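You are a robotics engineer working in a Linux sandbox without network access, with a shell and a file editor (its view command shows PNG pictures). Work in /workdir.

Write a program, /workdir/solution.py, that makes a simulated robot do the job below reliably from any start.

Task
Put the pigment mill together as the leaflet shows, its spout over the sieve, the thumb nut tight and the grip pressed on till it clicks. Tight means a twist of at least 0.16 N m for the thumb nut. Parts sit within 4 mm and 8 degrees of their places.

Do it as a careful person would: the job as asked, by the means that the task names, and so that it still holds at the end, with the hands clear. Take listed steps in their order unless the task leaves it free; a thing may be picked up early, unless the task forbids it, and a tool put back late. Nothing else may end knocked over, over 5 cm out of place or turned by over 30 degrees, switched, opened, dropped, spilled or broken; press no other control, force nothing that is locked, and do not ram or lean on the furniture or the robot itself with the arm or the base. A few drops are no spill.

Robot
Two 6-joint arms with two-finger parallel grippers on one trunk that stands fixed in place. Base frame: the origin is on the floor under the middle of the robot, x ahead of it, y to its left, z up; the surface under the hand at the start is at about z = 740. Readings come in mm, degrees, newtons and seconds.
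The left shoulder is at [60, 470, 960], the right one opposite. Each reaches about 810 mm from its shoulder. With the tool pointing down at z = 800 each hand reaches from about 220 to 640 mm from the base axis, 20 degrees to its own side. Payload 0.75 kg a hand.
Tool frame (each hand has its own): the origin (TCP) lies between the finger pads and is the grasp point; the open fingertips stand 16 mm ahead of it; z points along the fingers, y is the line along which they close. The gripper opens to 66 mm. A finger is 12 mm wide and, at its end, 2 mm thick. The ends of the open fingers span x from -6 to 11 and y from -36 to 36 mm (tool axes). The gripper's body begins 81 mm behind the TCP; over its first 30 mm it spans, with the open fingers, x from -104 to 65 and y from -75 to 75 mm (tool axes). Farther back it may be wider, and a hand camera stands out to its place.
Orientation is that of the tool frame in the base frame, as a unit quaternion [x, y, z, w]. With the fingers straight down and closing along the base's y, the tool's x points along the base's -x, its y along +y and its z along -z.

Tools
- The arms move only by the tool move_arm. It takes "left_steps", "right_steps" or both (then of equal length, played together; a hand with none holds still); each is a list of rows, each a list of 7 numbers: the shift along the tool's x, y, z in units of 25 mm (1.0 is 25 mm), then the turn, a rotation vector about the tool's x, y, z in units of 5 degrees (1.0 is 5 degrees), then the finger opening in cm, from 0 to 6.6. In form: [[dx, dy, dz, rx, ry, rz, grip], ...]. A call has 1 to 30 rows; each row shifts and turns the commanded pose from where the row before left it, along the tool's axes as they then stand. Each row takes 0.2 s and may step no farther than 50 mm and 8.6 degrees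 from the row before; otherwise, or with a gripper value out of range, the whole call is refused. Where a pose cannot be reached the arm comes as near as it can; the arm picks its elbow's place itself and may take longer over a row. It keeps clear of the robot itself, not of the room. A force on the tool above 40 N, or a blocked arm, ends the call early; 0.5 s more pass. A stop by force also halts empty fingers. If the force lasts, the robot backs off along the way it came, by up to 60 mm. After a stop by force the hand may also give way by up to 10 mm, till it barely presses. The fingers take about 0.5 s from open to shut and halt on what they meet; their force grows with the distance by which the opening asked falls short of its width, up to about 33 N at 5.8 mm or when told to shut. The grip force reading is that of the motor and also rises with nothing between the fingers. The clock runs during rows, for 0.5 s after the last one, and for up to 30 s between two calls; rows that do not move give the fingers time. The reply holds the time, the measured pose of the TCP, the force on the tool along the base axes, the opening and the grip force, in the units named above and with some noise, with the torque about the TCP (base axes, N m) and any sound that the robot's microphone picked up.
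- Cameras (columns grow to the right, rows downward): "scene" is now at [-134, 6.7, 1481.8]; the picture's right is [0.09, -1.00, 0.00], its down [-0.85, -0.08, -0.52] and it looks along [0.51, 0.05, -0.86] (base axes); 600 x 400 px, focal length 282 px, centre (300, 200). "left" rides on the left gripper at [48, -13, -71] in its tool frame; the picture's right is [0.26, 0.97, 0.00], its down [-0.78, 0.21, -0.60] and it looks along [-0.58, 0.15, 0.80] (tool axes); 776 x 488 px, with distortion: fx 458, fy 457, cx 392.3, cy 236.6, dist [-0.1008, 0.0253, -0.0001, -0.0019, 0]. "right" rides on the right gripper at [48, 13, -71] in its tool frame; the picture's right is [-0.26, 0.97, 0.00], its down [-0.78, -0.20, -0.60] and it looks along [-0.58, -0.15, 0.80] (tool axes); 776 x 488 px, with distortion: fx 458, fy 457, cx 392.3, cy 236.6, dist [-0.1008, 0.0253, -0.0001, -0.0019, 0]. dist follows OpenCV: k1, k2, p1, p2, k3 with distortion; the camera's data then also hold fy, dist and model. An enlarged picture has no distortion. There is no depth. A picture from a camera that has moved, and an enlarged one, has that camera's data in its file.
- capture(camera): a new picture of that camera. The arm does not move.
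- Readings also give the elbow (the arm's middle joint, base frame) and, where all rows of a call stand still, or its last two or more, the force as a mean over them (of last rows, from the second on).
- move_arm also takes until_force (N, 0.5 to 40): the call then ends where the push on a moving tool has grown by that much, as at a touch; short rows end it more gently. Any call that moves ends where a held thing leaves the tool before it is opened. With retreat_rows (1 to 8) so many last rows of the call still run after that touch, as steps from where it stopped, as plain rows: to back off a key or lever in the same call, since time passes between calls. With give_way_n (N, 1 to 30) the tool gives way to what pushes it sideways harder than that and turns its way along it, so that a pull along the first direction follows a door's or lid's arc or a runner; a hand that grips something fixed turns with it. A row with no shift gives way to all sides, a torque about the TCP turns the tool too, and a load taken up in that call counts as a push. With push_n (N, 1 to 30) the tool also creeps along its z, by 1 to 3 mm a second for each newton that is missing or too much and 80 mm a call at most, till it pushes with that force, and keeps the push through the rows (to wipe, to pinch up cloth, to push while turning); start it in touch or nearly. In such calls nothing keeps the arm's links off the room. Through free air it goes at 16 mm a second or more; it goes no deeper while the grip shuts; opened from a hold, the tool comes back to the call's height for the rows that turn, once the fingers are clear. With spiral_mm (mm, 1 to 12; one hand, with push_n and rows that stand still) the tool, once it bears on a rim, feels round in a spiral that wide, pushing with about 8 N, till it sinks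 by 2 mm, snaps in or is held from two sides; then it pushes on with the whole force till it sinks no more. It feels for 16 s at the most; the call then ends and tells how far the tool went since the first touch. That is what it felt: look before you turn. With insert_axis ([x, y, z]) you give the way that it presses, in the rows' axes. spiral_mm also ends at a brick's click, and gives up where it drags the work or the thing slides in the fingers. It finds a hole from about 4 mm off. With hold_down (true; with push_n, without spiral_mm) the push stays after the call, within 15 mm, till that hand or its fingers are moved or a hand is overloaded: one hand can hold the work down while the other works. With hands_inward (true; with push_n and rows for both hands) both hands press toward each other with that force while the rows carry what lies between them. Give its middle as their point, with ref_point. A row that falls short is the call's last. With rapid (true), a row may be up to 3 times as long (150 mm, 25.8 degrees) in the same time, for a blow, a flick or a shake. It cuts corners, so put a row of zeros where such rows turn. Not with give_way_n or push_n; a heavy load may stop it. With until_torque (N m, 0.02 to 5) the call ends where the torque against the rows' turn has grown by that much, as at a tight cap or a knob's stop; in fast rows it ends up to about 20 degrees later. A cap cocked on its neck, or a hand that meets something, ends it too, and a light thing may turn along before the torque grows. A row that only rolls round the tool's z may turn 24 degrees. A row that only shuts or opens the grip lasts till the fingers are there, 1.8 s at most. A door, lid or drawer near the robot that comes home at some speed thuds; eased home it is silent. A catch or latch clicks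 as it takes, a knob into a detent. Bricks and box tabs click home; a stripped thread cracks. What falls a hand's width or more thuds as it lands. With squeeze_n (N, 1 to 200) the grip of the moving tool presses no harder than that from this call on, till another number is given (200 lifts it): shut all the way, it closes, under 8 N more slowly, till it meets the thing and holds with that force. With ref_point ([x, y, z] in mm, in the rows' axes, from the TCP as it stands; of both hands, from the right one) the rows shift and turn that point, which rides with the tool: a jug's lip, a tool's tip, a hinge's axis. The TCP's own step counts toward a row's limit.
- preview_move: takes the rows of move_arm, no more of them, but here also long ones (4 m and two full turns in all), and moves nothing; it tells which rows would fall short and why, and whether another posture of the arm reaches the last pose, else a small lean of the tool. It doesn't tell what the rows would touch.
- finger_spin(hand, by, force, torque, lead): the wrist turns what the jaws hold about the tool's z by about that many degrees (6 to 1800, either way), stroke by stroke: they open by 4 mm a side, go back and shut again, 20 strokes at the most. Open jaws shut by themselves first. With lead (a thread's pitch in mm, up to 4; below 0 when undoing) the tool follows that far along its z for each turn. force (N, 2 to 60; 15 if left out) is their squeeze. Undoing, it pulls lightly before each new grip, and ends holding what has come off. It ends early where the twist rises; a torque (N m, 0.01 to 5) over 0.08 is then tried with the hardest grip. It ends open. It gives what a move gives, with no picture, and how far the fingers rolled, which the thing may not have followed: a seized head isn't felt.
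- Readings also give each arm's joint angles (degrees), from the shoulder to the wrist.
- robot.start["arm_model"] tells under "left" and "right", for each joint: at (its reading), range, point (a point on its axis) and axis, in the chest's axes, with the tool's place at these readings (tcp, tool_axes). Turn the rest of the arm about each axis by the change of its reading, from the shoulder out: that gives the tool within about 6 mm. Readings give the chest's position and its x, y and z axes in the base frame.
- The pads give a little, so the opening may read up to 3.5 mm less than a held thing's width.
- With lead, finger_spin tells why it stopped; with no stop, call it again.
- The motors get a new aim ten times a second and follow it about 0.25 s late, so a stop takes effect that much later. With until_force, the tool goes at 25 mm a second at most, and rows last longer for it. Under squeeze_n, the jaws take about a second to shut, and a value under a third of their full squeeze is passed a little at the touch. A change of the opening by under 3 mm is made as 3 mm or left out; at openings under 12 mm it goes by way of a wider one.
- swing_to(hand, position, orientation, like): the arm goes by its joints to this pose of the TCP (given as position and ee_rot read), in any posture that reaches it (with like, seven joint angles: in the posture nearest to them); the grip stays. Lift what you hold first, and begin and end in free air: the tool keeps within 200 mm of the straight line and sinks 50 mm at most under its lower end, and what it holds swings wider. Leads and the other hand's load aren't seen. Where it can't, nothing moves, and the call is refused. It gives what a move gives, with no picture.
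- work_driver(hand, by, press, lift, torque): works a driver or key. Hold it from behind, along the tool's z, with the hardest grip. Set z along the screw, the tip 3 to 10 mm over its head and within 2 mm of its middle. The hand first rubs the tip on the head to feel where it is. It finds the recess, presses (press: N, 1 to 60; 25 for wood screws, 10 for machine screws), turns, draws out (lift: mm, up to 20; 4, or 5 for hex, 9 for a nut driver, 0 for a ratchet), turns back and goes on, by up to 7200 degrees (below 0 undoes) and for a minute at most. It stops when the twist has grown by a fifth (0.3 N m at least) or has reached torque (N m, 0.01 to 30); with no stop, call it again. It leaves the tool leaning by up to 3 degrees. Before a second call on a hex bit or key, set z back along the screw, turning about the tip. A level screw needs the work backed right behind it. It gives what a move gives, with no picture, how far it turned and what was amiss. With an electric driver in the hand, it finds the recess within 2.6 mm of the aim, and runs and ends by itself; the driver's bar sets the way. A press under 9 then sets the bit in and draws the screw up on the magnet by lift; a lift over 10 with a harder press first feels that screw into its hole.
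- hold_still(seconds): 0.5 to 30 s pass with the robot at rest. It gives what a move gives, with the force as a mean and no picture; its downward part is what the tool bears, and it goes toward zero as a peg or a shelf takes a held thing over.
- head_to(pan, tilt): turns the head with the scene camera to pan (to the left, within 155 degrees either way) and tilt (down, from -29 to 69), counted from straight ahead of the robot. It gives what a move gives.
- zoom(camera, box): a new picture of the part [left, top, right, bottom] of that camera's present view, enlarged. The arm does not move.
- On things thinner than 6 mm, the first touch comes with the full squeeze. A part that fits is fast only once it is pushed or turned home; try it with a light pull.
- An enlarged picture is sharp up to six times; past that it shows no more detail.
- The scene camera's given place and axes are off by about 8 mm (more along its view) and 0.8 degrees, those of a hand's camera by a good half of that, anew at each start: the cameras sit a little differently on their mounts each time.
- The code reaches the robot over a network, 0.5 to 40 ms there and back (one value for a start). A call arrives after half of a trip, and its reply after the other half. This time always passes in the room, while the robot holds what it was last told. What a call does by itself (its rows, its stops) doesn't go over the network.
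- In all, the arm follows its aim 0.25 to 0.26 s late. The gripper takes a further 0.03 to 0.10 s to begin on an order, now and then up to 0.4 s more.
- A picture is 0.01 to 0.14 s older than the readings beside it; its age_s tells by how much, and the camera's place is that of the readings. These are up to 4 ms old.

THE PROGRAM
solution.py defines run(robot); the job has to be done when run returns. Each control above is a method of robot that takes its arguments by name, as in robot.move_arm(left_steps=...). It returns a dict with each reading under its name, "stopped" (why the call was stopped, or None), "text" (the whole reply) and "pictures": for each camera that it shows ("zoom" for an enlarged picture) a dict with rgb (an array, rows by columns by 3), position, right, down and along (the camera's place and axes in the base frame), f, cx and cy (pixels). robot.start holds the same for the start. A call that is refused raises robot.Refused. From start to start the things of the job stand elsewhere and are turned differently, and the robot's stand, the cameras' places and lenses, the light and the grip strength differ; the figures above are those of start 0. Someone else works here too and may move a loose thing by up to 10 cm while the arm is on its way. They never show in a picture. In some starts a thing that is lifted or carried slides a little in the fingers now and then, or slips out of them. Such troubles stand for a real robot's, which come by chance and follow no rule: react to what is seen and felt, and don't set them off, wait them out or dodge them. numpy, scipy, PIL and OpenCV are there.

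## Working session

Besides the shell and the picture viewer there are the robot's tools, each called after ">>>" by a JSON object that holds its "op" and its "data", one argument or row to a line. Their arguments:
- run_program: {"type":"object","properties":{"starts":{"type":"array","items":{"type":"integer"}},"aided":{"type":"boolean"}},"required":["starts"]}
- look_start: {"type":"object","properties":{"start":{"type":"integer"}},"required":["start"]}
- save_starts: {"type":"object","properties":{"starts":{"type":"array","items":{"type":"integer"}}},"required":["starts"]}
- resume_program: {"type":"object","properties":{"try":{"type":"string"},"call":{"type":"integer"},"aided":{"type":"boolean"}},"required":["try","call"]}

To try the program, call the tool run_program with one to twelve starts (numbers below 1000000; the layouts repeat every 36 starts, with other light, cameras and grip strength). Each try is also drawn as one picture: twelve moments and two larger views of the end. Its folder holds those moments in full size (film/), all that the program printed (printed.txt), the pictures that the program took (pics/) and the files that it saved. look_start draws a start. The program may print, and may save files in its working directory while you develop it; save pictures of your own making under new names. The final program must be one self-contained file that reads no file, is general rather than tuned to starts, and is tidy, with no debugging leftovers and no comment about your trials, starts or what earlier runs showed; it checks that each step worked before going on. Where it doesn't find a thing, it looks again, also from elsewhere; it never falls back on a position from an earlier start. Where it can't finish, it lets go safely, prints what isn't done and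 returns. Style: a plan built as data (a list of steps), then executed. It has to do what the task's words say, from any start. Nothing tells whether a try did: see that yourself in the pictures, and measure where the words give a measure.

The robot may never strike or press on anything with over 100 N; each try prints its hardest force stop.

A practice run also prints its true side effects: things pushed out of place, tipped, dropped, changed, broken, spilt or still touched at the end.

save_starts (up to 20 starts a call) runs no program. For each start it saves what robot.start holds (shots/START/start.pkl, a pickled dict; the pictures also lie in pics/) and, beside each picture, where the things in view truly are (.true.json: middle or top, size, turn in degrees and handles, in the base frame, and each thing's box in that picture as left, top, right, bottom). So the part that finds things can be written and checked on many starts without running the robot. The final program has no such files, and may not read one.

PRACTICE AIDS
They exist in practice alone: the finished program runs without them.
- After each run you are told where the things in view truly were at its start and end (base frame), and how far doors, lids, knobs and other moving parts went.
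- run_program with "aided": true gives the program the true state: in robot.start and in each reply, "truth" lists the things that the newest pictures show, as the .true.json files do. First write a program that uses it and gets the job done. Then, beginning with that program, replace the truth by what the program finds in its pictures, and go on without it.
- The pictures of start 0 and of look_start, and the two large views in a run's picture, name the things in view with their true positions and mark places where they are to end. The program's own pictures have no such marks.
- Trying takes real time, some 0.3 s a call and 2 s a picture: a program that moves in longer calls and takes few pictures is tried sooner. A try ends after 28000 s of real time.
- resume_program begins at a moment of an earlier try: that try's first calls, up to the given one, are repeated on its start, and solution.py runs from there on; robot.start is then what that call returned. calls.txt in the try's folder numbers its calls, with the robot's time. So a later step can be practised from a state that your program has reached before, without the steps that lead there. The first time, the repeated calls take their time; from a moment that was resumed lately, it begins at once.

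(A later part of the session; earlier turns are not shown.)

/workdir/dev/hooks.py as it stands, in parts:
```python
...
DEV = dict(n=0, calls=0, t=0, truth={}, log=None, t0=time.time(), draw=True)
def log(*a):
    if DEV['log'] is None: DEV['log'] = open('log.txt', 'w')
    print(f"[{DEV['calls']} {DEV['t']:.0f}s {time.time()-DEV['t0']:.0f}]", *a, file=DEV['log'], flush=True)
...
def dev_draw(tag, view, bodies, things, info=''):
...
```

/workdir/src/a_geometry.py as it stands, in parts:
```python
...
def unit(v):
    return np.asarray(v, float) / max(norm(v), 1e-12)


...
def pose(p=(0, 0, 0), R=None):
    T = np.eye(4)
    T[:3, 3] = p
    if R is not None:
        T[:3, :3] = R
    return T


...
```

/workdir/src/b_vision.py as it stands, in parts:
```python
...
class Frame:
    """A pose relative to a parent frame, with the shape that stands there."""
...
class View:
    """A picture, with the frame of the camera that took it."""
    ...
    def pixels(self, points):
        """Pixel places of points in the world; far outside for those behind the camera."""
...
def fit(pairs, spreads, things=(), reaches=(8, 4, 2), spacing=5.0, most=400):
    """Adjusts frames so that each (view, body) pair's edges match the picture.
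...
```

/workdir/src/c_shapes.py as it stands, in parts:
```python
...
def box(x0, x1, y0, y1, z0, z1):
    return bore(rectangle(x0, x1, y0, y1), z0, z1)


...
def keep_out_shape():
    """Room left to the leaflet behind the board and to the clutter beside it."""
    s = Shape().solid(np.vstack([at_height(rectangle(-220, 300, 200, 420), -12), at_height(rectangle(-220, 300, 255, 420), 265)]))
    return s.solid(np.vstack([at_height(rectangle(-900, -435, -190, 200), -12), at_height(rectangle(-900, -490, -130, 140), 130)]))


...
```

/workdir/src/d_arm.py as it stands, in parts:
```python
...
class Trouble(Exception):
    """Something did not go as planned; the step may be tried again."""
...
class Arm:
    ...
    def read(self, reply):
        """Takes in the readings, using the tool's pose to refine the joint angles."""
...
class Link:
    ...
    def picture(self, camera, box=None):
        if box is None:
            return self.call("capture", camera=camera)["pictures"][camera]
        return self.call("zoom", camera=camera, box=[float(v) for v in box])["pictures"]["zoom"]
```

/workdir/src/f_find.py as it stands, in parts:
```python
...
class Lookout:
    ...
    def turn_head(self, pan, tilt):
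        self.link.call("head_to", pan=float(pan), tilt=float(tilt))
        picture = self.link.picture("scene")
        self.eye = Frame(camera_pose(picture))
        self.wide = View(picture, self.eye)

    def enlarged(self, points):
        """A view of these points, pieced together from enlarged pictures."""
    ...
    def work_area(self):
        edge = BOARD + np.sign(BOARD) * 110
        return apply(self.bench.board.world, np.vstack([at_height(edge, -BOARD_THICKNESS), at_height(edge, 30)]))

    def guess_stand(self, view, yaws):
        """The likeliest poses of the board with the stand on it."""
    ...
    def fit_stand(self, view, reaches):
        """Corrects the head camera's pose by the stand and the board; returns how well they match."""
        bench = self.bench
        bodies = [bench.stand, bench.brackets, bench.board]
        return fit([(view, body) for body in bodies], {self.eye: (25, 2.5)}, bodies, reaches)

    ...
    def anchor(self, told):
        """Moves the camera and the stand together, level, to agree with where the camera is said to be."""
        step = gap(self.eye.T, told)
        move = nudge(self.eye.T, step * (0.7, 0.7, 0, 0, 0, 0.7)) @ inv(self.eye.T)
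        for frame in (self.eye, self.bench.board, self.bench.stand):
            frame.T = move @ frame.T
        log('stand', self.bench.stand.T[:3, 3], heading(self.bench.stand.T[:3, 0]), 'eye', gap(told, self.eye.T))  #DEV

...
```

```bash
cd /workdir && cat src/e_plan.py src/f_find.py
```

```text
# ----------------------------------------------------------------------------
# Planning: grasps, places to look from and ways that touch nothing
# ----------------------------------------------------------------------------

BACK_OFF = 55.0
LIFT = 35.0
DETOUR = 4.0


def clearance(points, radii, things, cap=30.0):
    """For each set of points with radii, the least room between them and the things."""
    least = np.full(len(points), cap)
    low, high = (points - radii[:, None]).min(1) - cap, (points + radii[:, None]).max(1) + cap
    for thing in things:
        corners = apply(thing.world, thing.shape.corners)
        first, last = corners.min(0), corners.max(0)
        sets = np.flatnonzero(((low < last) & (high > first)).all(1))
        outside = np.maximum(first - points[sets], points[sets] - last).max(2) - radii
        rows, columns = np.nonzero(outside < least[sets, None])
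        if len(rows):
            room = thing.shape.clearance(apply(inv(thing.world), points[sets[rows], columns])) - radii[columns]
            np.minimum.at(least, sets[rows], room)
    return least


def opening_for(width):
    return np.minimum(width + 20, WIDE_OPEN)


class Station:
    """A pose in which a part can be taken or left, with what each grasp costs there."""

    def __init__(self, bench, part, T, rises, floor):
        self.bench, self.part, self.T, self.rises = bench, part, T, rises
        self.costs, self.checked = {}, set()
        self.tools = T @ part.grasps
        for arm in bench.arms:
            corners = arm.tool.shape.corners
            lowest = (self.tools[:, 2, :3] @ corners.T).min(1) + self.tools[:, 2, 3]
            tilt = np.degrees(np.arccos(np.clip(-self.tools[:, 2, 2], -1, 1)))
            usable = np.flatnonzero((lowest > floor + 7) & (tilt < 100))
            ends = (self.tools[usable], self.tools[usable] @ shift(z=-BACK_OFF), lifted(self.tools[usable], rises[-1]))
            q = np.array([arm.joints_for(tools) for tools in ends])
            self.costs[arm] = np.full(len(self.tools), np.inf)
            self.costs[arm][usable] = (strain(q).max(0) + 0.6 * (tilt[usable] / 45) ** 2 + 3 * np.abs(self.tools[usable, 2, 1])
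                                       + np.where(np.ptp(q, axis=0).max(1) > 40, np.inf, 0))

    def check(self, arm):
        """Adds the cost of coming near other things."""
        self.checked.add(arm)
        others = self.bench.obstacles(self.part)
        here = Frame(self.T, shape=self.part.shape)
        width = self.part.widths[0]
        sweeps = [(shift(z=-back), 0, opening_for(width), others + [here]) for back in (0, 15, 35, BACK_OFF)]
        sweeps += [(np.eye(4), rise, width, others) for rise in self.rises]
        costs, room = self.costs[arm], np.full(len(self.tools), np.inf)
        for back, rise, opening, things in sweeps:
            left = np.flatnonzero((costs < 12) & (room > 0))
            if len(left):
                q = arm.joints_for(lifted(self.tools[left] @ back, rise))
                room[left] = np.minimum(room[left], clearance(*arm.feelers(q, opening), things, cap=5.0))
        self.costs[arm] = np.where((costs < 12) & (room > 0), costs + 2 * (1 - np.minimum(room, 5) / 5) ** 2, np.inf)

    def by_kind(self, arm):
        least = np.full(self.part.kinds.max() + 1, np.inf)
        np.minimum.at(least, self.part.kinds, self.costs[arm])
        return least

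    def best(self, arm, kind):
        return np.where(self.part.kinds == kind, self.costs[arm], np.inf).argmin()


def best_leg(start, end):
    """(cost, arm, kind of grasp) for taking a part from one station to another."""
    options = []
    for arm in start.costs:
        total = start.by_kind(arm) + end.by_kind(arm)
        options.append((total.min(), arm, total.argmin()))
    return min(options, key=lambda option: option[0])


def best_route(routes):
    """The cheapest of these lists of stations, as (cost, stations, legs)."""
    while True:
        legs = [[best_leg(a, b) for a, b in zip(route, route[1:])] for route in routes]
        costs = [sum(leg[0] for leg in own) + DETOUR * (len(own) - 1) for own in legs]
        i = int(np.argmin(costs))
        unchecked = [(station, leg[1]) for j, leg in enumerate(legs[i]) for station in routes[i][j:j + 2]
                     if leg[1] not in station.checked]
        if not unchecked or not np.isfinite(costs[i]):
            return costs[i], routes[i], legs[i]
        station, arm = unchecked[0]
        station.check(arm)
        routes = [route for route, cost in zip(routes, costs) if np.isfinite(cost)]


class Bench:
    """What is known of the work place."""

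    def __init__(self, link):
        self.link, self.arms, self.parts = link, link.arms, mill_parts()
        self.stand = Frame(np.eye(4), shape=stand_shape())
        self.board = Frame(np.eye(4), shape=board_shape())
        self.brackets = Frame(np.eye(4), self.board, bracket_shape())
        table = Shape().solid(box(150, 1100, -1200, 1200, 600, TABLE_HEIGHT))
        deck = Shape().solid(box(-400, 200, -580, 580, 600, 835))
        self.fixtures = [Frame(np.eye(4), shape=table), Frame(np.eye(4), shape=deck)]
        self.random = np.random.default_rng(0)

    def other(self, arm):
        return self.arms[arm is self.arms[0]]

    def obstacles(self, *without):
        return self.fixtures + [part for part in self.parts.values() if part.found and part not in without]

    def solids(self):
        """All that can hide something from a camera."""
        parts = [part for part in self.parts.values() if part.found]
        return [self.stand, self.board, *parts, *self.arms[0].bodies(), *self.arms[1].bodies()]

    def seat(self, part):
        """Where the part is to end; the grip's place goes with the crank."""
        crank = self.parts["crank"]
        if part.name == "grip" and crank.seated:
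            return crank.world @ inv(crank.seat) @ part.seat
        return self.stand.world @ part.seat

    def free_spots(self, part, count=10):
        """Points on the board where the part can be put down for a new grip."""
        low, high = BOARD.min(0) + part.radius + 15, BOARD.max(0) - part.radius - 15
        grid = np.stack(np.meshgrid(np.arange(low[0], high[0], 20), np.linspace(low[1], high[1], 10)), -1).reshape(-1, 2)
        spots = apply(self.board.world, at_height(grid, 0))
        things = [thing for thing in self.obstacles(part)[2:] if thing is not self.board]
        room = clearance(spots[:, None] + 4 * UP, np.array([part.radius]), things, cap=70.0)
        chosen = []
        for i in np.argsort(norm(spots - self.stand.world[:3, 3], axis=1) / 25 - room):
            if room[i] > 12 and all(norm(spots[i] - other) > 75 for other in chosen):
                chosen.append(spots[i])
        return chosen[:count]

    def stages(self, part, lying):
        """Stations on the board, with the part upright or on its side."""
        if lying:
            posture = ry(90) @ pose(-part.middle)
            posture, yaws = lifted(posture, -apply(posture, part.shape.corners)[:, 2].min()), range(0, 360, 30)
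        else:
            posture, yaws = np.eye(4), range(0, max(part.symmetry, 1), 30)
        return [Station(self, part, pose(spot) @ rz(yaw) @ posture, (LIFT,), spot[2])
                for spot in self.free_spots(part) for yaw in yaws]

    def route(self, part):
        """The best way to bring a part to its seat, directly or by way of the board: (stations, legs)."""
        here = Station(self, part, part.world, (LIFT,), TABLE_HEIGHT)
        seat = Station(self, part, self.seat(part), (part.clear / 2, part.clear + 10), TABLE_HEIGHT + BOARD_THICKNESS)
        best = best_route([[here, seat]])
        if best[0] > DETOUR + 1:
            stages = self.stages(part, lying=part.name == "grip" or lean(part.world) > 130)
            best = best_route([[here, seat]] + [[here, stage, seat] for stage in stages])
        if not np.isfinite(best[0]):
            raise Trouble(f"no grip takes the {part.name} to its place")
        log('route', part.name, round(best[0], 2), [(round(c, 2), a.name) for c, a, k in best[2]], [s.T[:3, 3] for s in best[1]])  #DEV
        return best[1:]

    def viewpoints(self, arm, target, distances, tilts, margin, extra=()):
        """Postures that show the target just beyond the fingers: joint angles and lines of sight."""
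        eye, sight = arm.camera.T[:3, 3], unit((-0.44, -0.11 * arm.side, 0.89))
        tools = np.array([pose(target) @ tool_turn(azimuth, tilt) @ pose(-eye - sight * distance)
                          for azimuth in range(0, 360, 15) for tilt in tilts for distance in distances])
        q = arm.joints_for(tools)
        keep = strain(q) < 2
        if keep.any():
            keep[keep] = clearance(*arm.feelers(q[keep], WIDE_OPEN), self.obstacles() + list(extra), cap=margin + 1.0) > margin
        return q[keep], tools[keep, :3, :3] @ sight

    def way(self, arm, goal, margin):
        """Joint postures that lead the arm, with what it holds, to the goal."""
        things = self.obstacles(arm.held) + self.other(arm).bodies()
        load = None if arm.held is None else apply(arm.held.T, arm.held.shape.corners)
        opening = max(arm.width, arm.opening)
        ends = np.array([arm.q, goal])
        tips = arm.tool_at(ends)[:, :3, 3]

        def room(q):
            return clearance(*arm.feelers(q, opening, load), things, cap=margin + 1.0)

        slack = room(ends) - 1

        def free(q):
            away = norm(arm.tool_at(q)[:, None, :3, 3] - tips, axis=2)
            return room(q) >= np.minimum((slack + 0.15 * away).min(1), margin)

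        def open_between(a, b):
            return free(np.linspace(a, b, int(np.abs(a - b) @ (9, 8, 7, 4, 4, 2) / 22) + 3)).all()

        if open_between(*ends):
            return [goal]
        raised = np.array([arm.joints_for(lifted(arm.tool_at(q), rise)) for q in ends for rise in (30, 70, 130, 200)])
        blends = ends[0] + self.random.uniform(-0.1, 1.1, (70, 1)) * (ends[1] - ends[0])
        scatter = self.random.normal((0, -10, -5, 0, 0, 0), (12, 10, 12, 12, 14, 15), (70, 6))
        nodes = np.clip(np.vstack([raised, blends + scatter, PARKED]), LOWEST, HIGHEST)
        nodes = np.vstack([ends, nodes[free(nodes)]])
        places = arm.tool_at(nodes)[:, :3, 3]
        lengths = norm(places[:, None] - places, axis=2) + 1.5 * norm(nodes[:, None] - nodes, axis=2) + 60
        known = set()
        for _ in range(250):
            before = dijkstra(lengths, indices=1, return_predecessors=True)[1]
            if before[0] < 0:
                break
            chain = [0]
            while chain[-1] != 1:
                chain.append(before[chain[-1]])
            for a, b in zip(chain, chain[1:]):
                if (a, b) not in known and not open_between(nodes[a], nodes[b]):
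                    lengths[a, b] = lengths[b, a] = 0
                    break
                known.add((a, b))
            else:
                return list(nodes[chain[1:]])
        raise Trouble(f"no free way for the {arm.name} arm")

    def travel(self, arm, goal, margin=18.0):
        arm.trim = np.eye(4)
        if np.abs(goal - arm.q).max() > 1.5:
            arm.run(self.way(arm, goal, margin), pace=1.0 if arm.held is None else 0.7)

    def reach(self, arm, tool):
        arm.trim = np.eye(4)
        self.travel(arm, arm.joints_for(tool))

    def park(self, arm):
        self.travel(arm, PARKED, margin=30.0)


# ----------------------------------------------------------------------------
# Finding the stand and the parts
# ----------------------------------------------------------------------------


class Lookout:
    """Uses the head's camera to find the stand and the loose parts."""

    TILE = np.array([99, 66])

    def __init__(self, bench):
        self.bench, self.link, self.eye, self.wide = bench, bench.link, None, None

    def turn_head(self, pan, tilt):
        self.link.call("head_to", pan=float(pan), tilt=float(tilt))
        picture = self.link.picture("scene")
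        self.eye = Frame(camera_pose(picture))
        self.wide = View(picture, self.eye)

    def enlarged(self, points):
        """A view of these points, pieced together from enlarged pictures."""
        pixels = self.wide.pixels(points)
        counts = np.minimum(np.ceil(np.ptp(pixels, axis=0) / self.TILE), self.wide.size // self.TILE).astype(int)
        corner = np.clip(np.round((pixels.min(0) + pixels.max(0) - counts * self.TILE) / 2), 0, self.wide.size - counts * self.TILE)
        tiles = [[self.link.picture("scene", np.r_[corner + self.TILE * (i, j), corner + self.TILE * (i + 1, j + 1)])
                  for i in range(counts[0])] for j in range(counts[1])]
        picture = {**tiles[0][0], "rgb": np.vstack([np.hstack([tile["rgb"] for tile in row]) for row in tiles])}
        dev_save('mosaic', dict(pic=picture, eye=self.eye.T, board=self.bench.board.T))  #DEV
        return View(picture, self.eye)

    def work_area(self):
        edge = BOARD + np.sign(BOARD) * 110
        return apply(self.bench.board.world, np.vstack([at_height(edge, -BOARD_THICKNESS), at_height(edge, 30)]))

    def guess_stand(self, view, yaws):
        """The likeliest poses of the board with the stand on it."""
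        board, stand = self.bench.board, self.bench.stand
        height, guesses = TABLE_HEIGHT + BOARD_THICKNESS, []
        for x, y, yaw in itertools.product((400, 500, 600, 700), range(-300, 301, 100), yaws):
            board.T = stand.T = shift(x, y, height) @ rz(yaw)
            origin = view.pixels(stand.T[:3, 3])
            reach = norm(view.pixels(stand.T[:3, 3] + (0, 65, 0)) - origin)
            scores = sum(share * slide(view, *outline(view, body, (), 3, 120)[1:], reach, 2)
                         for body, share in ((stand, 0.4), (self.bench.brackets, 0.4), (board, 0.2)))
            score, offset = best_shifts(scores, 2, 1)[0]
            guesses.append((score, pose(level_point(view, origin + offset, height)) @ rz(yaw)))
        return [T for _, T in sorted(guesses, key=lambda guess: -guess[0])[:3]]

    def fit_stand(self, view, reaches):
        """Corrects the head camera's pose by the stand and the board; returns how well they match."""
        bench = self.bench
        bodies = [bench.stand, bench.brackets, bench.board]
        return fit([(view, body) for body in bodies], {self.eye: (25, 2.5)}, bodies, reaches)

    def find_stand(self):
        bench = self.bench
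        for pan, tilt, spread in ((0, 50, 10), (0, 44, 40), (15, 50, 40), (-15, 50, 40)):
            self.turn_head(pan, tilt)
            told = self.eye.T
            corners = self.wide.pixels(box(300, 750, -550, 550, 750, 850))
            view = View(self.link.picture("scene", np.clip(np.r_[corners.min(0), corners.max(0)], 0, np.tile(self.wide.size, 2))), self.eye)
            for T in self.guess_stand(view, -90 + np.arange(-spread, spread + 1, 5)):
                bench.board.T, bench.stand.T, self.eye.T = T, T, told
                self.fit_stand(view, (8, 6, 4, 3, 2))
                close = self.enlarged(self.work_area())
                scores = self.fit_stand(close, (10, 8, 6, 4, 2, 2))
                dev_draw('stand', close, [bench.stand, bench.brackets, bench.board], (), scores)  #DEV
                if min(scores[0][0], scores[1][0]) > 0.4:
                    self.anchor(told)
                    bench.fixtures += [bench.board, bench.brackets, bench.stand, Frame(np.eye(4), bench.board, keep_out_shape())]
                    return close
        raise Trouble("the stand was not found")

    def anchor(self, told):
        """Moves the camera and the stand together, level, to agree with where the camera is said to be."""
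        step = gap(self.eye.T, told)
        move = nudge(self.eye.T, step * (0.7, 0.7, 0, 0, 0, 0.7)) @ inv(self.eye.T)
        for frame in (self.eye, self.bench.board, self.bench.stand):
            frame.T = move @ frame.T
        log('stand', self.bench.stand.T[:3, 3], heading(self.bench.stand.T[:3, 0]), 'eye', gap(told, self.eye.T))  #DEV

    def find_parts(self, parts, view=None):
        dev_find(self, parts, view)  #DEV
```

```bash
cd /workdir && cat src/g_job.py dev/hooks.py dev/e1.py dev/build.py
```

```text
# ----------------------------------------------------------------------------
# The work
# ----------------------------------------------------------------------------


class Fitter:
    def __init__(self, robot):
        self.link = Link(robot)
        self.bench = Bench(self.link)
        self.lookout = Lookout(self.bench)
        self.arms, self.parts = self.link.arms, self.bench.parts

    # Getting ready

    def survey(self):
        for arm in self.arms:
            arm.take_stock()
            self.bench.park(arm)
        view = self.lookout.find_stand()
        self.lookout.find_parts(list(self.parts.values()), view)

    def find_camera(self, arm):
        """Finds where the hand's camera sits from the fingers' outlines."""
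        pairs = []
        for opening in (WIDE_OPEN, 40, 16):
            arm.grip(opening, rest=3)
            view = arm.look()
            fingers = [Frame(finger.T, arm.tool, finger.shape) for finger in arm.fingers]
            if not pairs:
                outlines = [outline(view, finger, fingers)[1:] for finger in fingers]
                _, offset = best_shifts(slide(view, *map(np.concatenate, zip(*outlines)), 60, 4), 4, 1)[0]
                middle = view.pixels(arm.tool.T[:3, 3])
                arm.camera.T[:3, 3] += (view.ray(middle) - view.ray(middle + offset)) @ arm.tool.T[:3, :3] * 90
            pairs += [(view, finger) for finger in fingers]
        fit(pairs, {arm.camera: (4, 0.3)}, reaches=(30, 20, 12, 8))
        scores = fit(pairs, {arm.camera: (2, 0.2)}, reaches=(4, 2, 2))
        log(arm.name, 'camera', arm.camera.T[:3, 3], np.array(scores)[:, 0])  #DEV
        arm.grip(WIDE_OPEN)
        return np.median([score for score, _ in scores]) > 0.6

    def sight_stand(self, arm):
        """Calibrates an arm by one more picture of the stand."""
        bench, view, things = self.bench, arm.look(), self.bench.solids()
        bodies, expected, results = [bench.stand, bench.brackets], arm.tool.T, []
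        for _, middle, offset in matches(view, bench.stand, things, 40 if len(arm.sightings) > 1 else 110, count=3):
            arm.tool.T = expected
            swing_camera(view, arm.tool, middle, offset)
            fit([(view, body) for body in bodies], {arm.tool: (10, 3)}, things, (16, 12, 8, 6))
            scores = fit([(view, body) for body in bodies], {arm.tool: (5, 1.5)}, things, (4, 3, 2))
            results.append((np.average([s for s, _ in scores], weights=[n + 1 for _, n in scores]), arm.tool.T))
        score, arm.tool.T = max(results, key=lambda result: result[0], default=(0, expected))
        dev_draw('calib', view, bodies, things, (score, gap(expected, arm.tool.T)))  #DEV
        if score > 0.45:
            arm.calibrate(arm.tool.T, apply(bench.stand.world, (25, 0, 50)))
        arm.tool.T = arm.tool_at(arm.q)

    def calibrate(self, arm):
        bench, target = self.bench, apply(self.bench.stand.world, (25, 0, 50))
        postures, _ = bench.viewpoints(arm, target, (240, 300, 370), (-30, -15, 0, 15, 30), 40, bench.other(arm).bodies())
        postures = postures[np.abs(postures[:, 5]) < 100]
        visited, camera_found = [], False
        while len(arm.sightings) < 6:
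            if len(visited) >= min(12, len(postures)):
                raise Trouble(f"the {arm.name} hand does not see the stand")
            if visited:
                novelty = norm((postures[:, None] - visited) * (3, 2, 1.5, 1, 1, 0.5), axis=2).min(1)
            else:
                novelty = -norm(postures[:, 3:] - (0, 70, 0), axis=1)
            visited.append(postures[novelty.argmax()])
            bench.travel(arm, visited[-1], margin=35.0)
            camera_found = camera_found or self.find_camera(arm)
            if camera_found:
                self.sight_stand(arm)
        bench.park(arm)

    # Taking a part

    def spot(self, arm, part, reach):
        """Looks for a loose part within reach mm of where it is thought to lie."""
        view, things = arm.look(), self.bench.solids()
        expected, tool, results = part.T, arm.tool.T, []
        centre = part.centre
        pixel = view.pixels(centre)
        for _, _, offset in matches(view, part, things, reach * view.f[0] / norm(centre - view.frame.world[:3, 3]), count=3):
            part.T, arm.tool.T = pose(level_point(view, pixel + offset, centre[2]) - centre) @ expected, tool
            fit([(view, part)], {part: (4, 4, 1.5, 3, 3, 4)}, things, (16, 10, 6))
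            score = fit([(view, part)], {part: (2, 2, 1, 2, 2, 2)}, things, (4, 3, 2))[0][0]
            results.append((score, part.T))
        score, part.T = max(results, key=lambda result: result[0], default=(0, expected))
        dev_draw('spot ' + part.name, view, [part], things, (score, gap(expected, part.T)))  #DEV
        if score < 0.42:
            part.T, part.found = expected, False
            raise Trouble(f"the {part.name} is not where it was")

    def see_in_hand(self, arm):
        """Finds how the held part sits between the fingers."""
        part, view, things = arm.held, arm.look(), self.bench.solids()
        expected, results = part.T, []
        pixel, distance = view.pixels(part.centre), norm(part.centre - view.frame.world[:3, 3])
        for offset in [(0, 0)] + [offset for _, _, offset in matches(view, part, things, 50, count=2)]:
            part.T = pose((view.ray(pixel + offset) - view.ray(pixel)) @ arm.tool.T[:3, :3] * distance) @ expected
            fit([(view, part)], {part: (3, 1, 3, 4, 7, 4)}, things, (20, 14, 9, 6))
            results.append((fit([(view, part)], {part: (1.5, 2.5)}, things, (4, 3, 2))[0][0], part.T))
        score, part.T = max(results, key=lambda result: result[0])
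        dev_draw('hand ' + part.name, view, [part], things, (score, gap(expected, part.T)))  #DEV
        return score

    def pick(self, part, arm, index):
        bench, grasp, width = self.bench, part.grasps[index], part.widths[index]
        bench.park(bench.other(arm))
        arm.opening, planned = opening_for(width), part.world
        bench.reach(arm, planned @ grasp @ shift(z=-BACK_OFF))
        self.spot(arm, part, 25)
        moved = gap(planned, part.world)
        if norm(moved[:3]) > 12 or norm(moved[3:]) > 15:
            raise Trouble(f"the {part.name} lies otherwise than planned for")
        arm.line(part.world @ grasp @ shift(z=-22), step=12)
        self.spot(arm, part, 8)
        arm.settle(part.world @ grasp, within=1.2, tries=2, step=6)
        arm.grip(0, rest=3)
        log('width', arm.width)  #DEV
        if not width - 5 < arm.width < width + 4 or arm.width < 0.5:
            raise Trouble(f"the fingers missed the {part.name}")
        arm.held, part.parent, part.T = part, arm.tool, inv(grasp)
        arm.line(lifted(arm.tool.T, LIFT), step=7, rest=2)
        if self.see_in_hand(arm) < 0.35:
            raise Trouble(f"the {part.name} is not seen in the hand")

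    def release(self, arm):
        part = arm.held
        arm.held, part.T, part.parent = None, part.world, None
        arm.grip(opening_for(part.widths[0]), rest=2)

    def withdraw(self, arm):
        arm.line(arm.tool.T @ shift(z=-BACK_OFF), step=10, rest=2)

    # Putting a part in its place

    def watch(self, arm, target, tools):
        """Brings the other hand to where its camera sees the target from the side."""
        watcher = self.bench.other(arm)
        working = [body for tool in tools for body in arm.bodies(arm.joints_for(tool))]
        postures, sights = self.bench.viewpoints(watcher, target, (210, 260, 330, 420), (20, 30, 40, 50), 30, working)
        if not len(postures):
            raise Trouble("no place to watch from")
        eyes = (watcher.tool_at(postures) @ watcher.camera.T)[:, :3, 3]
        own = unit(np.cross(target - (tools[0] @ arm.camera.T)[:3, 3], UP))
        marks = target + np.vstack([at_height(polygon(14, 6), z) for z in (-12, 6)])
        screens = arm.bodies(arm.joints_for(tools[0])) + [self.bench.stand]
        hidden = np.array([1 - visible_from(eye, marks, screens).mean() for eye in eyes])
        costs = strain(postures) + 4 * hidden + 3 * (1 - np.abs(sights @ own)) + norm(eyes - target, axis=1) / 150
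        log('watch', costs.min().round(2), 'hidden', hidden[costs.argmin()].round(2), 'sight', sights[costs.argmin()], 'dist', norm(eyes - target, axis=1)[costs.argmin()].round())  #DEV
        watcher.opening = WIDE_OPEN
        self.bench.travel(watcher, postures[costs.argmin()], margin=25.0)

    def close_up(self, arm, target, radius):
        """An enlarged picture of the ball of this radius around the target."""
        wide = View(self.link.robot.start["pictures"][arm.name], arm.camera)
        half = min(radius * wide.f[0] / norm(target - arm.camera.world[:3, 3]) / wide.size[1], 0.5) * wide.size
        middle = np.clip(wide.pixels(target), half, wide.size - half)
        return arm.look(np.r_[middle - half, middle + half])

    def measure(self, arm, part):
        """Fits a part, the stand and both hands to a picture from each hand. Returns how well the part matches."""
        bench, watcher = self.bench, self.bench.other(arm)
        views = [arm.look(), self.close_up(watcher, part.world[:3, 3] - 20 * UP, 85)]
        things = bench.solids()
        marks = [bench.stand] + [other for other in self.parts.values() if other.seated and other is not part]
        pairs = [(view, body) for body in [part] + marks for view in views]
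        spreads = {arm.tool: (1.0, 0.2), watcher.tool: (1.5, 0.3), part: (1.0, 1.5)}
        before = [frame.T for frame in spreads]  #DEV
        scores = fit(pairs, spreads, things, (10, 7, 4, 3, 2))
        for view in views: dev_draw('measure ' + part.name, view, [part] + marks, things, (np.array(scores)[:, 0], *[gap(T, f.T) for T, f in zip(before, spreads)]) if view is views[0] else '')  #DEV
        for hand in self.arms:
            hand.set_trim(hand.tool.T)
        return scores[0][0], scores[1][0]

    def nearest_turn(self, part, target):
        """The target, turned about its axis as far toward the part's present turn as its symmetry allows."""
        relative = inv(target) @ part.world
        yaw = heading((turn_onto(relative[:3, 2], UP) @ relative)[:3, 0])
        return target @ rz(round(yaw / part.symmetry) * part.symmetry if part.symmetry else yaw)

    def align(self, arm, target, within):
        """Brings the held part to the target by what both cameras see."""
        part = arm.held
        for _ in range(5):
            self.measure(arm, part)
            goal = self.nearest_turn(part, target)
            miss = gap(part.world, goal)
            log(' align', miss)  #DEV
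            if norm(miss[:2]) < within and abs(miss[2]) < 2 and norm(miss[3:]) < 1.2:
                return
            arm.settle(goal @ inv(part.T), within=0.7 * within, tries=3, step=5)

    def lower(self, arm, target, careful):
        """Lowers the held part toward the target, the first mm in small steps. Returns how far above it it stopped."""
        part = arm.held
        tool = self.nearest_turn(part, target) @ inv(part.T)
        start = aim = part.world[2, 3] - target[2, 3]
        while True:
            aim = max(aim - (3 if start - aim < careful else 6), 0)
            arm.line(lifted(tool, aim), step=3, rest=0, learn=False)
            height = part.world[2, 3] - target[2, 3]
            log('  lower', round(aim, 1), gap(lifted(tool, aim), arm.tool.T))  #DEV
            if aim == 0 or height > aim + 2.6:
                return height

    def put_down(self, arm, target):
        part = arm.held
        self.bench.reach(arm, lifted(target, LIFT) @ inv(part.T))
        self.see_in_hand(arm)
        arm.settle(lifted(self.nearest_turn(part, target), 7) @ inv(part.T), within=1.5, tries=2)
        self.lower(arm, lifted(target, -2), 10)
        self.release(arm)
        part.T = self.nearest_turn(part, pose((*part.T[:2, 3], target[2, 3]), target[:3, :3]))
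        self.withdraw(arm)

    def thread_on(self, arm, seat):
        """Lowers the held part from above onto its seat."""
        part = arm.held
        tools = [lifted(seat, rise) @ inv(part.T) for rise in (part.entry, part.clear + 25, 0)]
        self.bench.reach(arm, lifted(seat, part.clear + 14) @ inv(part.T))
        self.watch(arm, lifted(seat, part.entry)[:3, 3], tools + [tools[-1] @ shift(z=-BACK_OFF)])
        self.see_in_hand(arm)
        if part.clear > part.entry:
            self.align(arm, lifted(seat, part.clear + 10), 2.0)
            self.lower(arm, lifted(seat, part.entry + 4), 0)
        for _ in range(5):
            self.align(arm, lifted(seat, part.entry + 3), 0.6)
            height = self.lower(arm, lifted(seat, -1.5), 8) - 1.5
            log('height', height)  #DEV
            if height < 2 or part.name in ('thumb nut', 'grip'):
                return
            arm.line(lifted(arm.tool.T, part.entry + 3 - height), step=4, rest=2, learn=False)
        raise Trouble(f"the {part.name} does not go on")

    def bring(self, part):
        """Takes a part, by way of the board if need be, and lowers it onto its seat. Returns the arm that holds it."""
        for _ in range(4):
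            stations, legs = self.bench.route(part)
            _, arm, kind = legs[0]
            index = stations[0].best(arm, kind)
            target = stations[1].tools[stations[1].best(arm, kind)] @ inv(part.grasps[index])
            log(' grasp', arm.name, 'z', stations[0].tools[index][:3, 2], '->', (target @ part.grasps[index])[:3, 2], 'q', arm.joints_for(stations[0].tools[index]), arm.joints_for(target @ part.grasps[index]))  #DEV
            self.pick(part, arm, index)
            if len(legs) == 1:
                self.thread_on(arm, target)
                return arm
            self.put_down(arm, target)
        raise Trouble(f"the {part.name} could not be brought into a good grip")

    def place(self, name):
        part = self.parts[name]
        arm = self.bring(part)
        self.release(arm)
        self.withdraw(arm)
        self.measure(arm, part)
        part.seated = True
        log('SEATED', part.name, gap(self.bench.stand.world @ part.seat, part.world))  #DEV



# ---------------- DEV HOOKS ----------------
import pickle, time, os, traceback, sys
np.set_printoptions(precision=2, suppress=True, linewidth=250)
DEV = dict(n=0, calls=0, t=0, truth={}, log=None, t0=time.time(), draw=True)
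def log(*a):
    if DEV['log'] is None: DEV['log'] = open('log.txt', 'w')
    print(f"[{DEV['calls']} {DEV['t']:.0f}s {time.time()-DEV['t0']:.0f}]", *a, file=DEV['log'], flush=True)
def dev_reply(control, arguments, reply):
    DEV['calls'] += 1; DEV['t'] = reply.get('t', DEV['t']); DEV['last'] = reply
    for t in reply.get('truth', []): DEV['truth'][t['name']] = t
    extra = [l for l in reply['text'].split('\n') if not l.startswith(('t:', 'left', 'right', 'chest', 'head'))]
    if control not in ('capture', 'zoom') and (extra or reply['stopped']): log('REPLY', control, reply['stopped'], extra)
def dev_save(tag, data):
    DEV['n'] += 1; pickle.dump(data, open(f"{DEV['n']:03d}_{tag}.pkl", 'wb'))
def dev_draw(tag, view, bodies, things, info=''):
    DEV['n'] += 1
    if info != '': log(f"#{DEV['n']}", tag, *[np.round(x, 2) for x in info])
    if not DEV['draw']: return
    k = 2 if view.size[0] < 1000 else 1
    im = cv2.resize(np.ascontiguousarray(view.rgb), None, fx=k, fy=k, interpolation=cv2.INTER_CUBIC)
    for i, b in enumerate(bodies):
        for p in outline(view, b, things, spacing=6, most=700)[1]:
            cv2.circle(im, tuple(np.round(((p + .5) * k - .5) * 8).astype(int).tolist()), 10, (0, 255, 0) if i == 0 else (0, 255, 255), -1, cv2.LINE_AA, 3)
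    os.makedirs('v', exist_ok=True); cv2.imwrite(f"v/{DEV['n']:03d}_{tag.replace(' ', '_')}.jpg", im[..., ::-1], [1, 88])
TRUE = {'cup': 'china cup', 'sieve': 'brass sieve', 'pan': 'copper pan', 'bed stone': 'grey bed stone', 'runner stone': 'red runner stone', 'crank': 'crank arm', 'collar': 'brass collar', 'thumb nut': 'thumb nut', 'grip': 'wooden grip'}
def true_pose(part, t, az=0):
    c = part.shape.corners; mid = (c.min(0) + c.max(0)) / 2
    return pose(t['centre']) @ (rz(az) @ ry(t['tilt']) @ rz(-az) if t['tilt'] else np.eye(4)) @ rz(t['yaw']) @ pose(-mid)
def dev_find(self, parts, view):
    if view is None: view = self.enlarged(self.work_area())
    T = DEV['truth']; s = T['mill stand']
    move = self.bench.stand.T @ inv(pose(s['centre']) @ rz(s['yaw']) @ shift(-40, 0, -83))
    for part in parts:
        t = T[TRUE[part.name]]; res = []
        for az in (range(0, 360, 15) if t['tilt'] else [0]):
            part.T = move @ true_pose(part, t, az)
            res.append((fit([(view, part)], {part: (2, 3)}, (), (4, 3, 2))[0][0], part.T))
        sc, part.T = max(res, key=lambda r: r[0]); part.found = True
        log('found', part.name, round(sc, 2), part.centre, lean(part.T).round())
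    dev_draw('parts', view, parts, ())
class P(pickle.Pickler):
    def persistent_id(s, o): return 'robot' if o is DEV['robot'] else None
class U(pickle.Unpickler):
    def persistent_load(s, pid): return DEV['robot']
    def find_class(s, m, n): return globals()[n] if m == '<run_path>' else super().find_class(m, n)
def checkpoint(f, tag):
    import types
    m = types.ModuleType('<run_path>'); m.__dict__.update(globals()); old = sys.modules.get('<run_path>'); sys.modules['<run_path>'] = m
    P(open(f"ck_{tag.replace(' ', '_')}.pkl", 'wb')).dump((f, DEV['calls'], DEV['truth'])); log('CHECKPOINT', tag, DEV['calls'])
def restore(path):
    f, DEV['calls'], DEV['truth'] = U(open(path, 'rb')).load()
    for a in f.arms: a.read(DEV['robot'].start)
    return f
def run(robot):
    DEV['robot']=robot
    for t in robot.start.get('truth',[]): DEV['truth'][t['name']]=t
    try:
        f=Fitter(robot); f.survey()
        for a in f.arms: f.calibrate(a)
        checkpoint(f,'ready')
        for n in list(f.parts)[:7]:
            f.place(n); checkpoint(f,n)
    except Exception: log(traceback.format_exc()); print(traceback.format_exc()[-300:])
import sys,glob
mode=sys.argv[1]
src=''.join(open(f).read() for f in sorted(glob.glob('/workdir/src/*.py')))
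if mode=='final':
    src='\n'.join(l for l in src.split('\n') if not l.endswith('#DEV')).rstrip()+'\n'
else:
    src+=open('/workdir/dev/hooks.py').read()+open(f'/workdir/dev/{mode}.py').read()
compile(src,'solution.py','exec'); open('/workdir/solution.py','w').write(src)
```

>>> {"op": "run_program", "data": {
  "starts": [13],
  "aided": true
}}

```text
start 13: the program ran to its end; ended at 39 s after 176 calls; force stops 0; side effects: none; picture: runs/010_start13/film.png
truly, at the start (base frame, mm): china cup middle [318.0, -202.0, 769.0], turned -153.0 degrees; brass sieve middle [307.0, 10.0, 762.0], turned -121.0 degrees; copper pan middle [507.0, 254.0, 763.0], turned 105.0 degrees; grey bed stone middle [388.0, 370.0, 768.0], turned 5.0 degrees; red runner stone middle [357.0, 230.0, 769.0], turned 116.0 degrees; crank arm middle [539.0, -253.0, 780.0], turned -90.0 degrees; brass collar middle [344.0, 145.0, 759.0], turned -165.0 degrees; thumb nut middle [314.0, -86.0, 760.0], turned 107.0 degrees; wooden grip middle [442.0, -378.0, 765.0], turned -107.0 degrees; mill stand middle [474.0, 0.0, 835.0], turned -90.0 degrees; mill work board middle [444.0, 5.0, 751.0], turned -90.0 degrees; mill leaflet middle [736.0, -15.0, 873.0], turned -84.0 degrees; blue work t-shirt middle [482.0, 552.0, 784.0], its own corners (two of the hem, then the upper outer ends) [[576.0, 560.0, 744.0], [472.0, 533.0, 742.0], [563.0, 681.0, 752.0], [551.0, 493.0, 741.0]], the middle of its top edge [372.0, 584.0, 744.0], 12% lying open
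truly, at the end (base frame, mm): china cup middle [318.0, -202.0, 769.0], turned -153.0 degrees; brass sieve middle [307.0, 10.0, 762.0], turned -121.0 degrees; copper pan middle [507.0, 254.0, 763.0], turned 105.0 degrees; grey bed stone middle [388.0, 370.0, 768.0], turned 5.0 degrees; red runner stone middle [357.0, 230.0, 769.0], turned 116.0 degrees; crank arm middle [539.0, -253.0, 780.0], turned -90.0 degrees; brass collar middle [344.0, 145.0, 759.0], turned -165.0 degrees; thumb nut middle [314.0, -86.0, 760.0], turned 107.0 degrees; wooden grip middle [442.0, -378.0, 765.0], turned -107.0 degrees; blue work t-shirt middle [482.0, 552.0, 784.0], its own corners (two of the hem, then the upper outer ends) [[576.0, 560.0, 744.0], [472.0, 533.0, 742.0], [563.0, 681.0, 752.0], [551.0, 493.0, 741.0]], the middle of its top edge [372.0, 584.0, 744.0], 12% lying open
, line 1565, in run
    f=Fitter(robot); f.survey()
                     ~~~~~~~~^^
  File "solution.py", line 1263, in survey
    view = self.lookout.find_stand()
  File "solution.py", line 1231, in find_stand
    raise Trouble("the stand was not found")
<run_path>.Trouble: the stand was not found
```

```bash
cd /workdir/runs/010_start13 && cat log.txt | head -50; ls . v pics | head -80
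```

```text
[15 12s 16] #2 stand [  0.39 407.  ] [  0.53 220.  ] [  0.55 426.  ]
[23 12s 20] #4 stand [  0.39 406.  ] [  0.53 220.  ] [  0.55 425.  ]
[35 12s 24] #6 stand [  0.39 408.  ] [  0.53 220.  ] [  0.51 426.  ]
[50 16s 37] #8 stand [  0.39 404.  ] [  0.52 224.  ] [  0.51 426.  ]
[62 16s 41] #10 stand [  0.39 406.  ] [  0.53 224.  ] [  0.51 427.  ]
[74 16s 45] #12 stand [  0.39 404.  ] [  0.52 225.  ] [  0.51 427.  ]
[93 24s 59] #14 stand [  0.39 407.  ] [  0.55 226.  ] [  0.54 427.  ]
[109 24s 65] #16 stand [  0.39 407.  ] [  0.55 225.  ] [  0.55 427.  ]
[125 24s 70] #18 stand [  0.4 407. ] [  0.54 227.  ] [  0.55 426.  ]
[144 32s 86] #20 stand [  0.37 407.  ] [  0.51 227.  ] [  0.54 427.  ]
[160 32s 92] #22 stand [  0.37 407.  ] [  0.52 226.  ] [  0.54 428.  ]
[176 32s 98] #24 stand [  0.37 406.  ] [  0.51 227.  ] [  0.54 428.  ]
[176 32s 98] Traceback (most recent call last):
  File "solution.py", line 1565, in run
    f=Fitter(robot); f.survey()
                     ~~~~~~~~^^
  File "solution.py", line 1263, in survey
    view = self.lookout.find_stand()
  File "solution.py", line 1231, in find_stand
    raise Trouble("the stand was not found")
<run_path>.Trouble: the stand was not found

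.:
001_mosaic.pkl
003_mosaic.pkl
005_mosaic.pkl
007_mosaic.pkl
009_mosaic.pkl
011_mosaic.pkl
013_mosaic.pkl
015_mosaic.pkl
017_mosaic.pkl
019_mosaic.pkl
021_mosaic.pkl
023_mosaic.pkl
calls.txt
film
film.png
log.txt
pics
printed.txt
solution.py
v

pics:
000_left.json
000_left.png
000_right.json
000_right.png
000_scene.json
000_scene.png
008_scene.json
008_scene.png
009_zoom.json
009_zoom.png
010_zoom.json
010_zoom.png
011_zoom.json
011_zoom.png
012_zoom.json
012_zoom.png
013_zoom.json
013_zoom.png
014_zoom.json
014_zoom.png
015_zoom.json
015_zoom.png
016_zoom.json
016_zoom.png
017_zoom.json
017_zoom.png
018_zoom.json
018_zoom.png
019_zoom.json
019_zoom.png
020_zoom.json
020_zoom.png
021_zoom.json
021_zoom.png
022_zoom.json
022_zoom.png
023_zoom.json
023_zoom.png
024_zoom.json
024_zoom.png
025_zoom.json
025_zoom.png
026_zoom.json
026_zoom.png
027_zoom.json
027_zoom.png
028_zoom.json
028_zoom.png
029_zoom.json
029_zoom.png
030_zoom.json
030_zoom.png
031_zoom.json
031_zoom.png
032_zoom.json
032_zoom.png
033_zoom.json
```

View /workdir/runs/010_start13/v/002_stand.jpg

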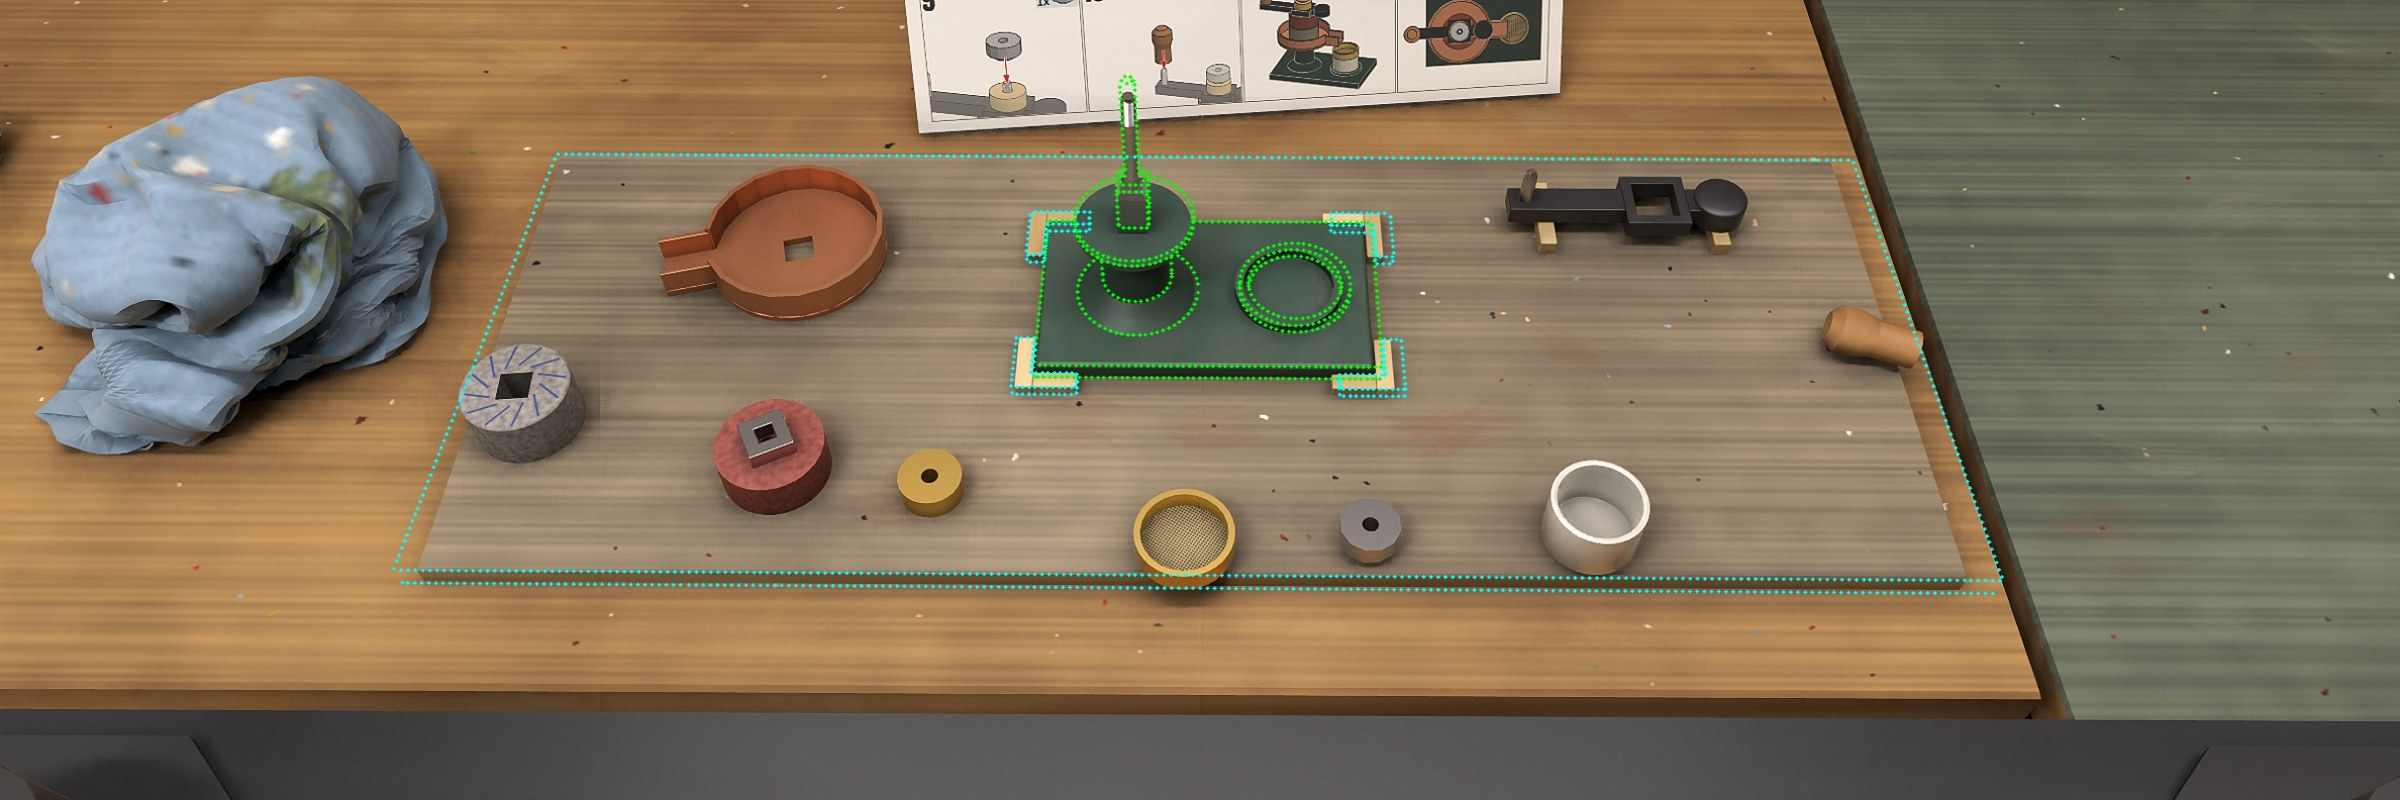

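```bash
cd /workdir && python3 - <<'E'
import re
p='src/f_find.py'; s=open(p).read()
old=s[s.index("    def fit_stand"):s.index("    def anchor")]
new='''    def fit_stand(self, view, reaches, depths=(0,)):
        """Corrects the head camera's pose by the stand and the board; returns how well they match."""
        bench, start, results = self.bench, self.eye.T, []
        bodies = [bench.stand, bench.brackets, bench.board]
        for depth in depths:
            self.eye.T = pose(depth * unit(bench.stand.T[:3, 3] - start[:3, 3])) @ start
            scores = fit([(view, body) for body in bodies], {self.eye: (15, 2.5)}, bodies, reaches, most=250)
            results.append((np.mean([score for score, _ in scores]), self.eye.T))
        score, self.eye.T = max(results, key=lambda result: result[0])
        log('fit_stand', np.array([r[0] for r in results]))  #DEV
        return score

    def find_stand(self):
        bench = self.bench
        for pan, tilt, spread in ((0, 50, 10), (0, 44, 40), (15, 50, 40), (-15, 50, 40)):
            self.turn_head(pan, tilt)
            told = self.eye.T
            corners = self.wide.pixels(box(300, 750, -550, 550, 750, 850))
            view = View(self.link.picture("scene", np.clip(np.r_[corners.min(0), corners.max(0)], 0, np.tile(self.wide.size, 2))), self.eye)
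            for T in self.guess_stand(view, -90 + np.arange(-spread, spread + 1, 5)):
                bench.board.T, bench.stand.T, self.eye.T = T, T, told
                self.fit_stand(view, (8, 6, 4, 3, 2), depths=range(-45, 46, 15))
                close = self.enlarged(self.work_area())
                score = self.fit_stand(close, (10, 8, 6, 4, 2, 2), depths=(-8, 0, 8))
                dev_draw('stand', close, [bench.stand, bench.brackets, bench.board], (), (score,))  #DEV
                if score > 0.55:
                    self.anchor(told)
                    bench.fixtures += [bench.board, bench.brackets, bench.stand, Frame(np.eye(4), bench.board, keep_out_shape())]
                    return close
        raise Trouble("the stand was not found")

'''
s=s.replace(old,new); open(p,'w').write(s)
E
python3 dev/build.py e1
```

```text
(no output)
```

>>> {"op": "run_program", "data": {
  "starts": [13],
  "aided": true
}}

```text
start 13: the program ran to its end; ended at 65 s after 46 calls; force stops 0; side effects: none; picture: runs/011_start13/film.png
truly, at the start (base frame, mm): china cup middle [318.0, -202.0, 769.0], turned -153.0 degrees; brass sieve middle [307.0, 10.0, 762.0], turned -121.0 degrees; copper pan middle [507.0, 254.0, 763.0], turned 105.0 degrees; grey bed stone middle [388.0, 370.0, 768.0], turned 5.0 degrees; red runner stone middle [357.0, 230.0, 769.0], turned 116.0 degrees; crank arm middle [539.0, -253.0, 780.0], turned -90.0 degrees; brass collar middle [344.0, 145.0, 759.0], turned -165.0 degrees; thumb nut middle [314.0, -86.0, 760.0], turned 107.0 degrees; wooden grip middle [442.0, -378.0, 765.0], turned -107.0 degrees; mill stand middle [474.0, 0.0, 835.0], turned -90.0 degrees; mill work board middle [444.0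, 5.0, 751.0], turned -90.0 degrees; mill leaflet middle [736.0, -15.0, 873.0], turned -84.0 degrees; blue work t-shirt middle [482.0, 552.0, 784.0], its own corners (two of the hem, then the upper outer ends) [[576.0, 560.0, 744.0], [472.0, 533.0, 742.0], [563.0, 681.0, 752.0], [551.0, 493.0, 741.0]], the middle of its top edge [372.0, 584.0, 744.0], 12% lying open
truly, at the end (base frame, mm): china cup middle [318.0, -202.0, 769.0], turned -153.0 degrees; brass sieve middle [307.0, 10.0, 762.0], turned -121.0 degrees; copper pan middle [507.0, 254.0, 763.0], turned 105.0 degrees; grey bed stone middle [388.0, 370.0, 768.0], turned 5.0 degrees; red runner stone middle [357.0, 230.0, 769.0], turned 116.0 degrees; crank arm middle [539.0, -253.0, 780.0], turned -90.0 degrees; brass collar middle [344.0, 145.0, 759.0], turned -165.0 degrees; thumb nut middle [314.0, -86.0, 760.0], turned 107.0 degrees; wooden grip middle [442.0, -378.0, 765.0], turned -107.0 degrees; mill work board middle [444.0, 5.0, 751.0], turned -90.0 degrees; mill stand middle [474.0, 0.0, 835.0], turned -90.0 degrees; mill leaflet middle [736.0, -15.0, 873.0], turned -84.0 degrees
 recent call last):
  File "solution.py", line 1572, in run
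    for a in f.arms: f.calibrate(a)
                     ~~~~~~~~~~~^^^
  File "solution.py", line 1314, in calibrate
    raise Trouble(f"the {arm.name} hand does not see the stand")
<run_path>.Trouble: the left hand does not see the stand
```

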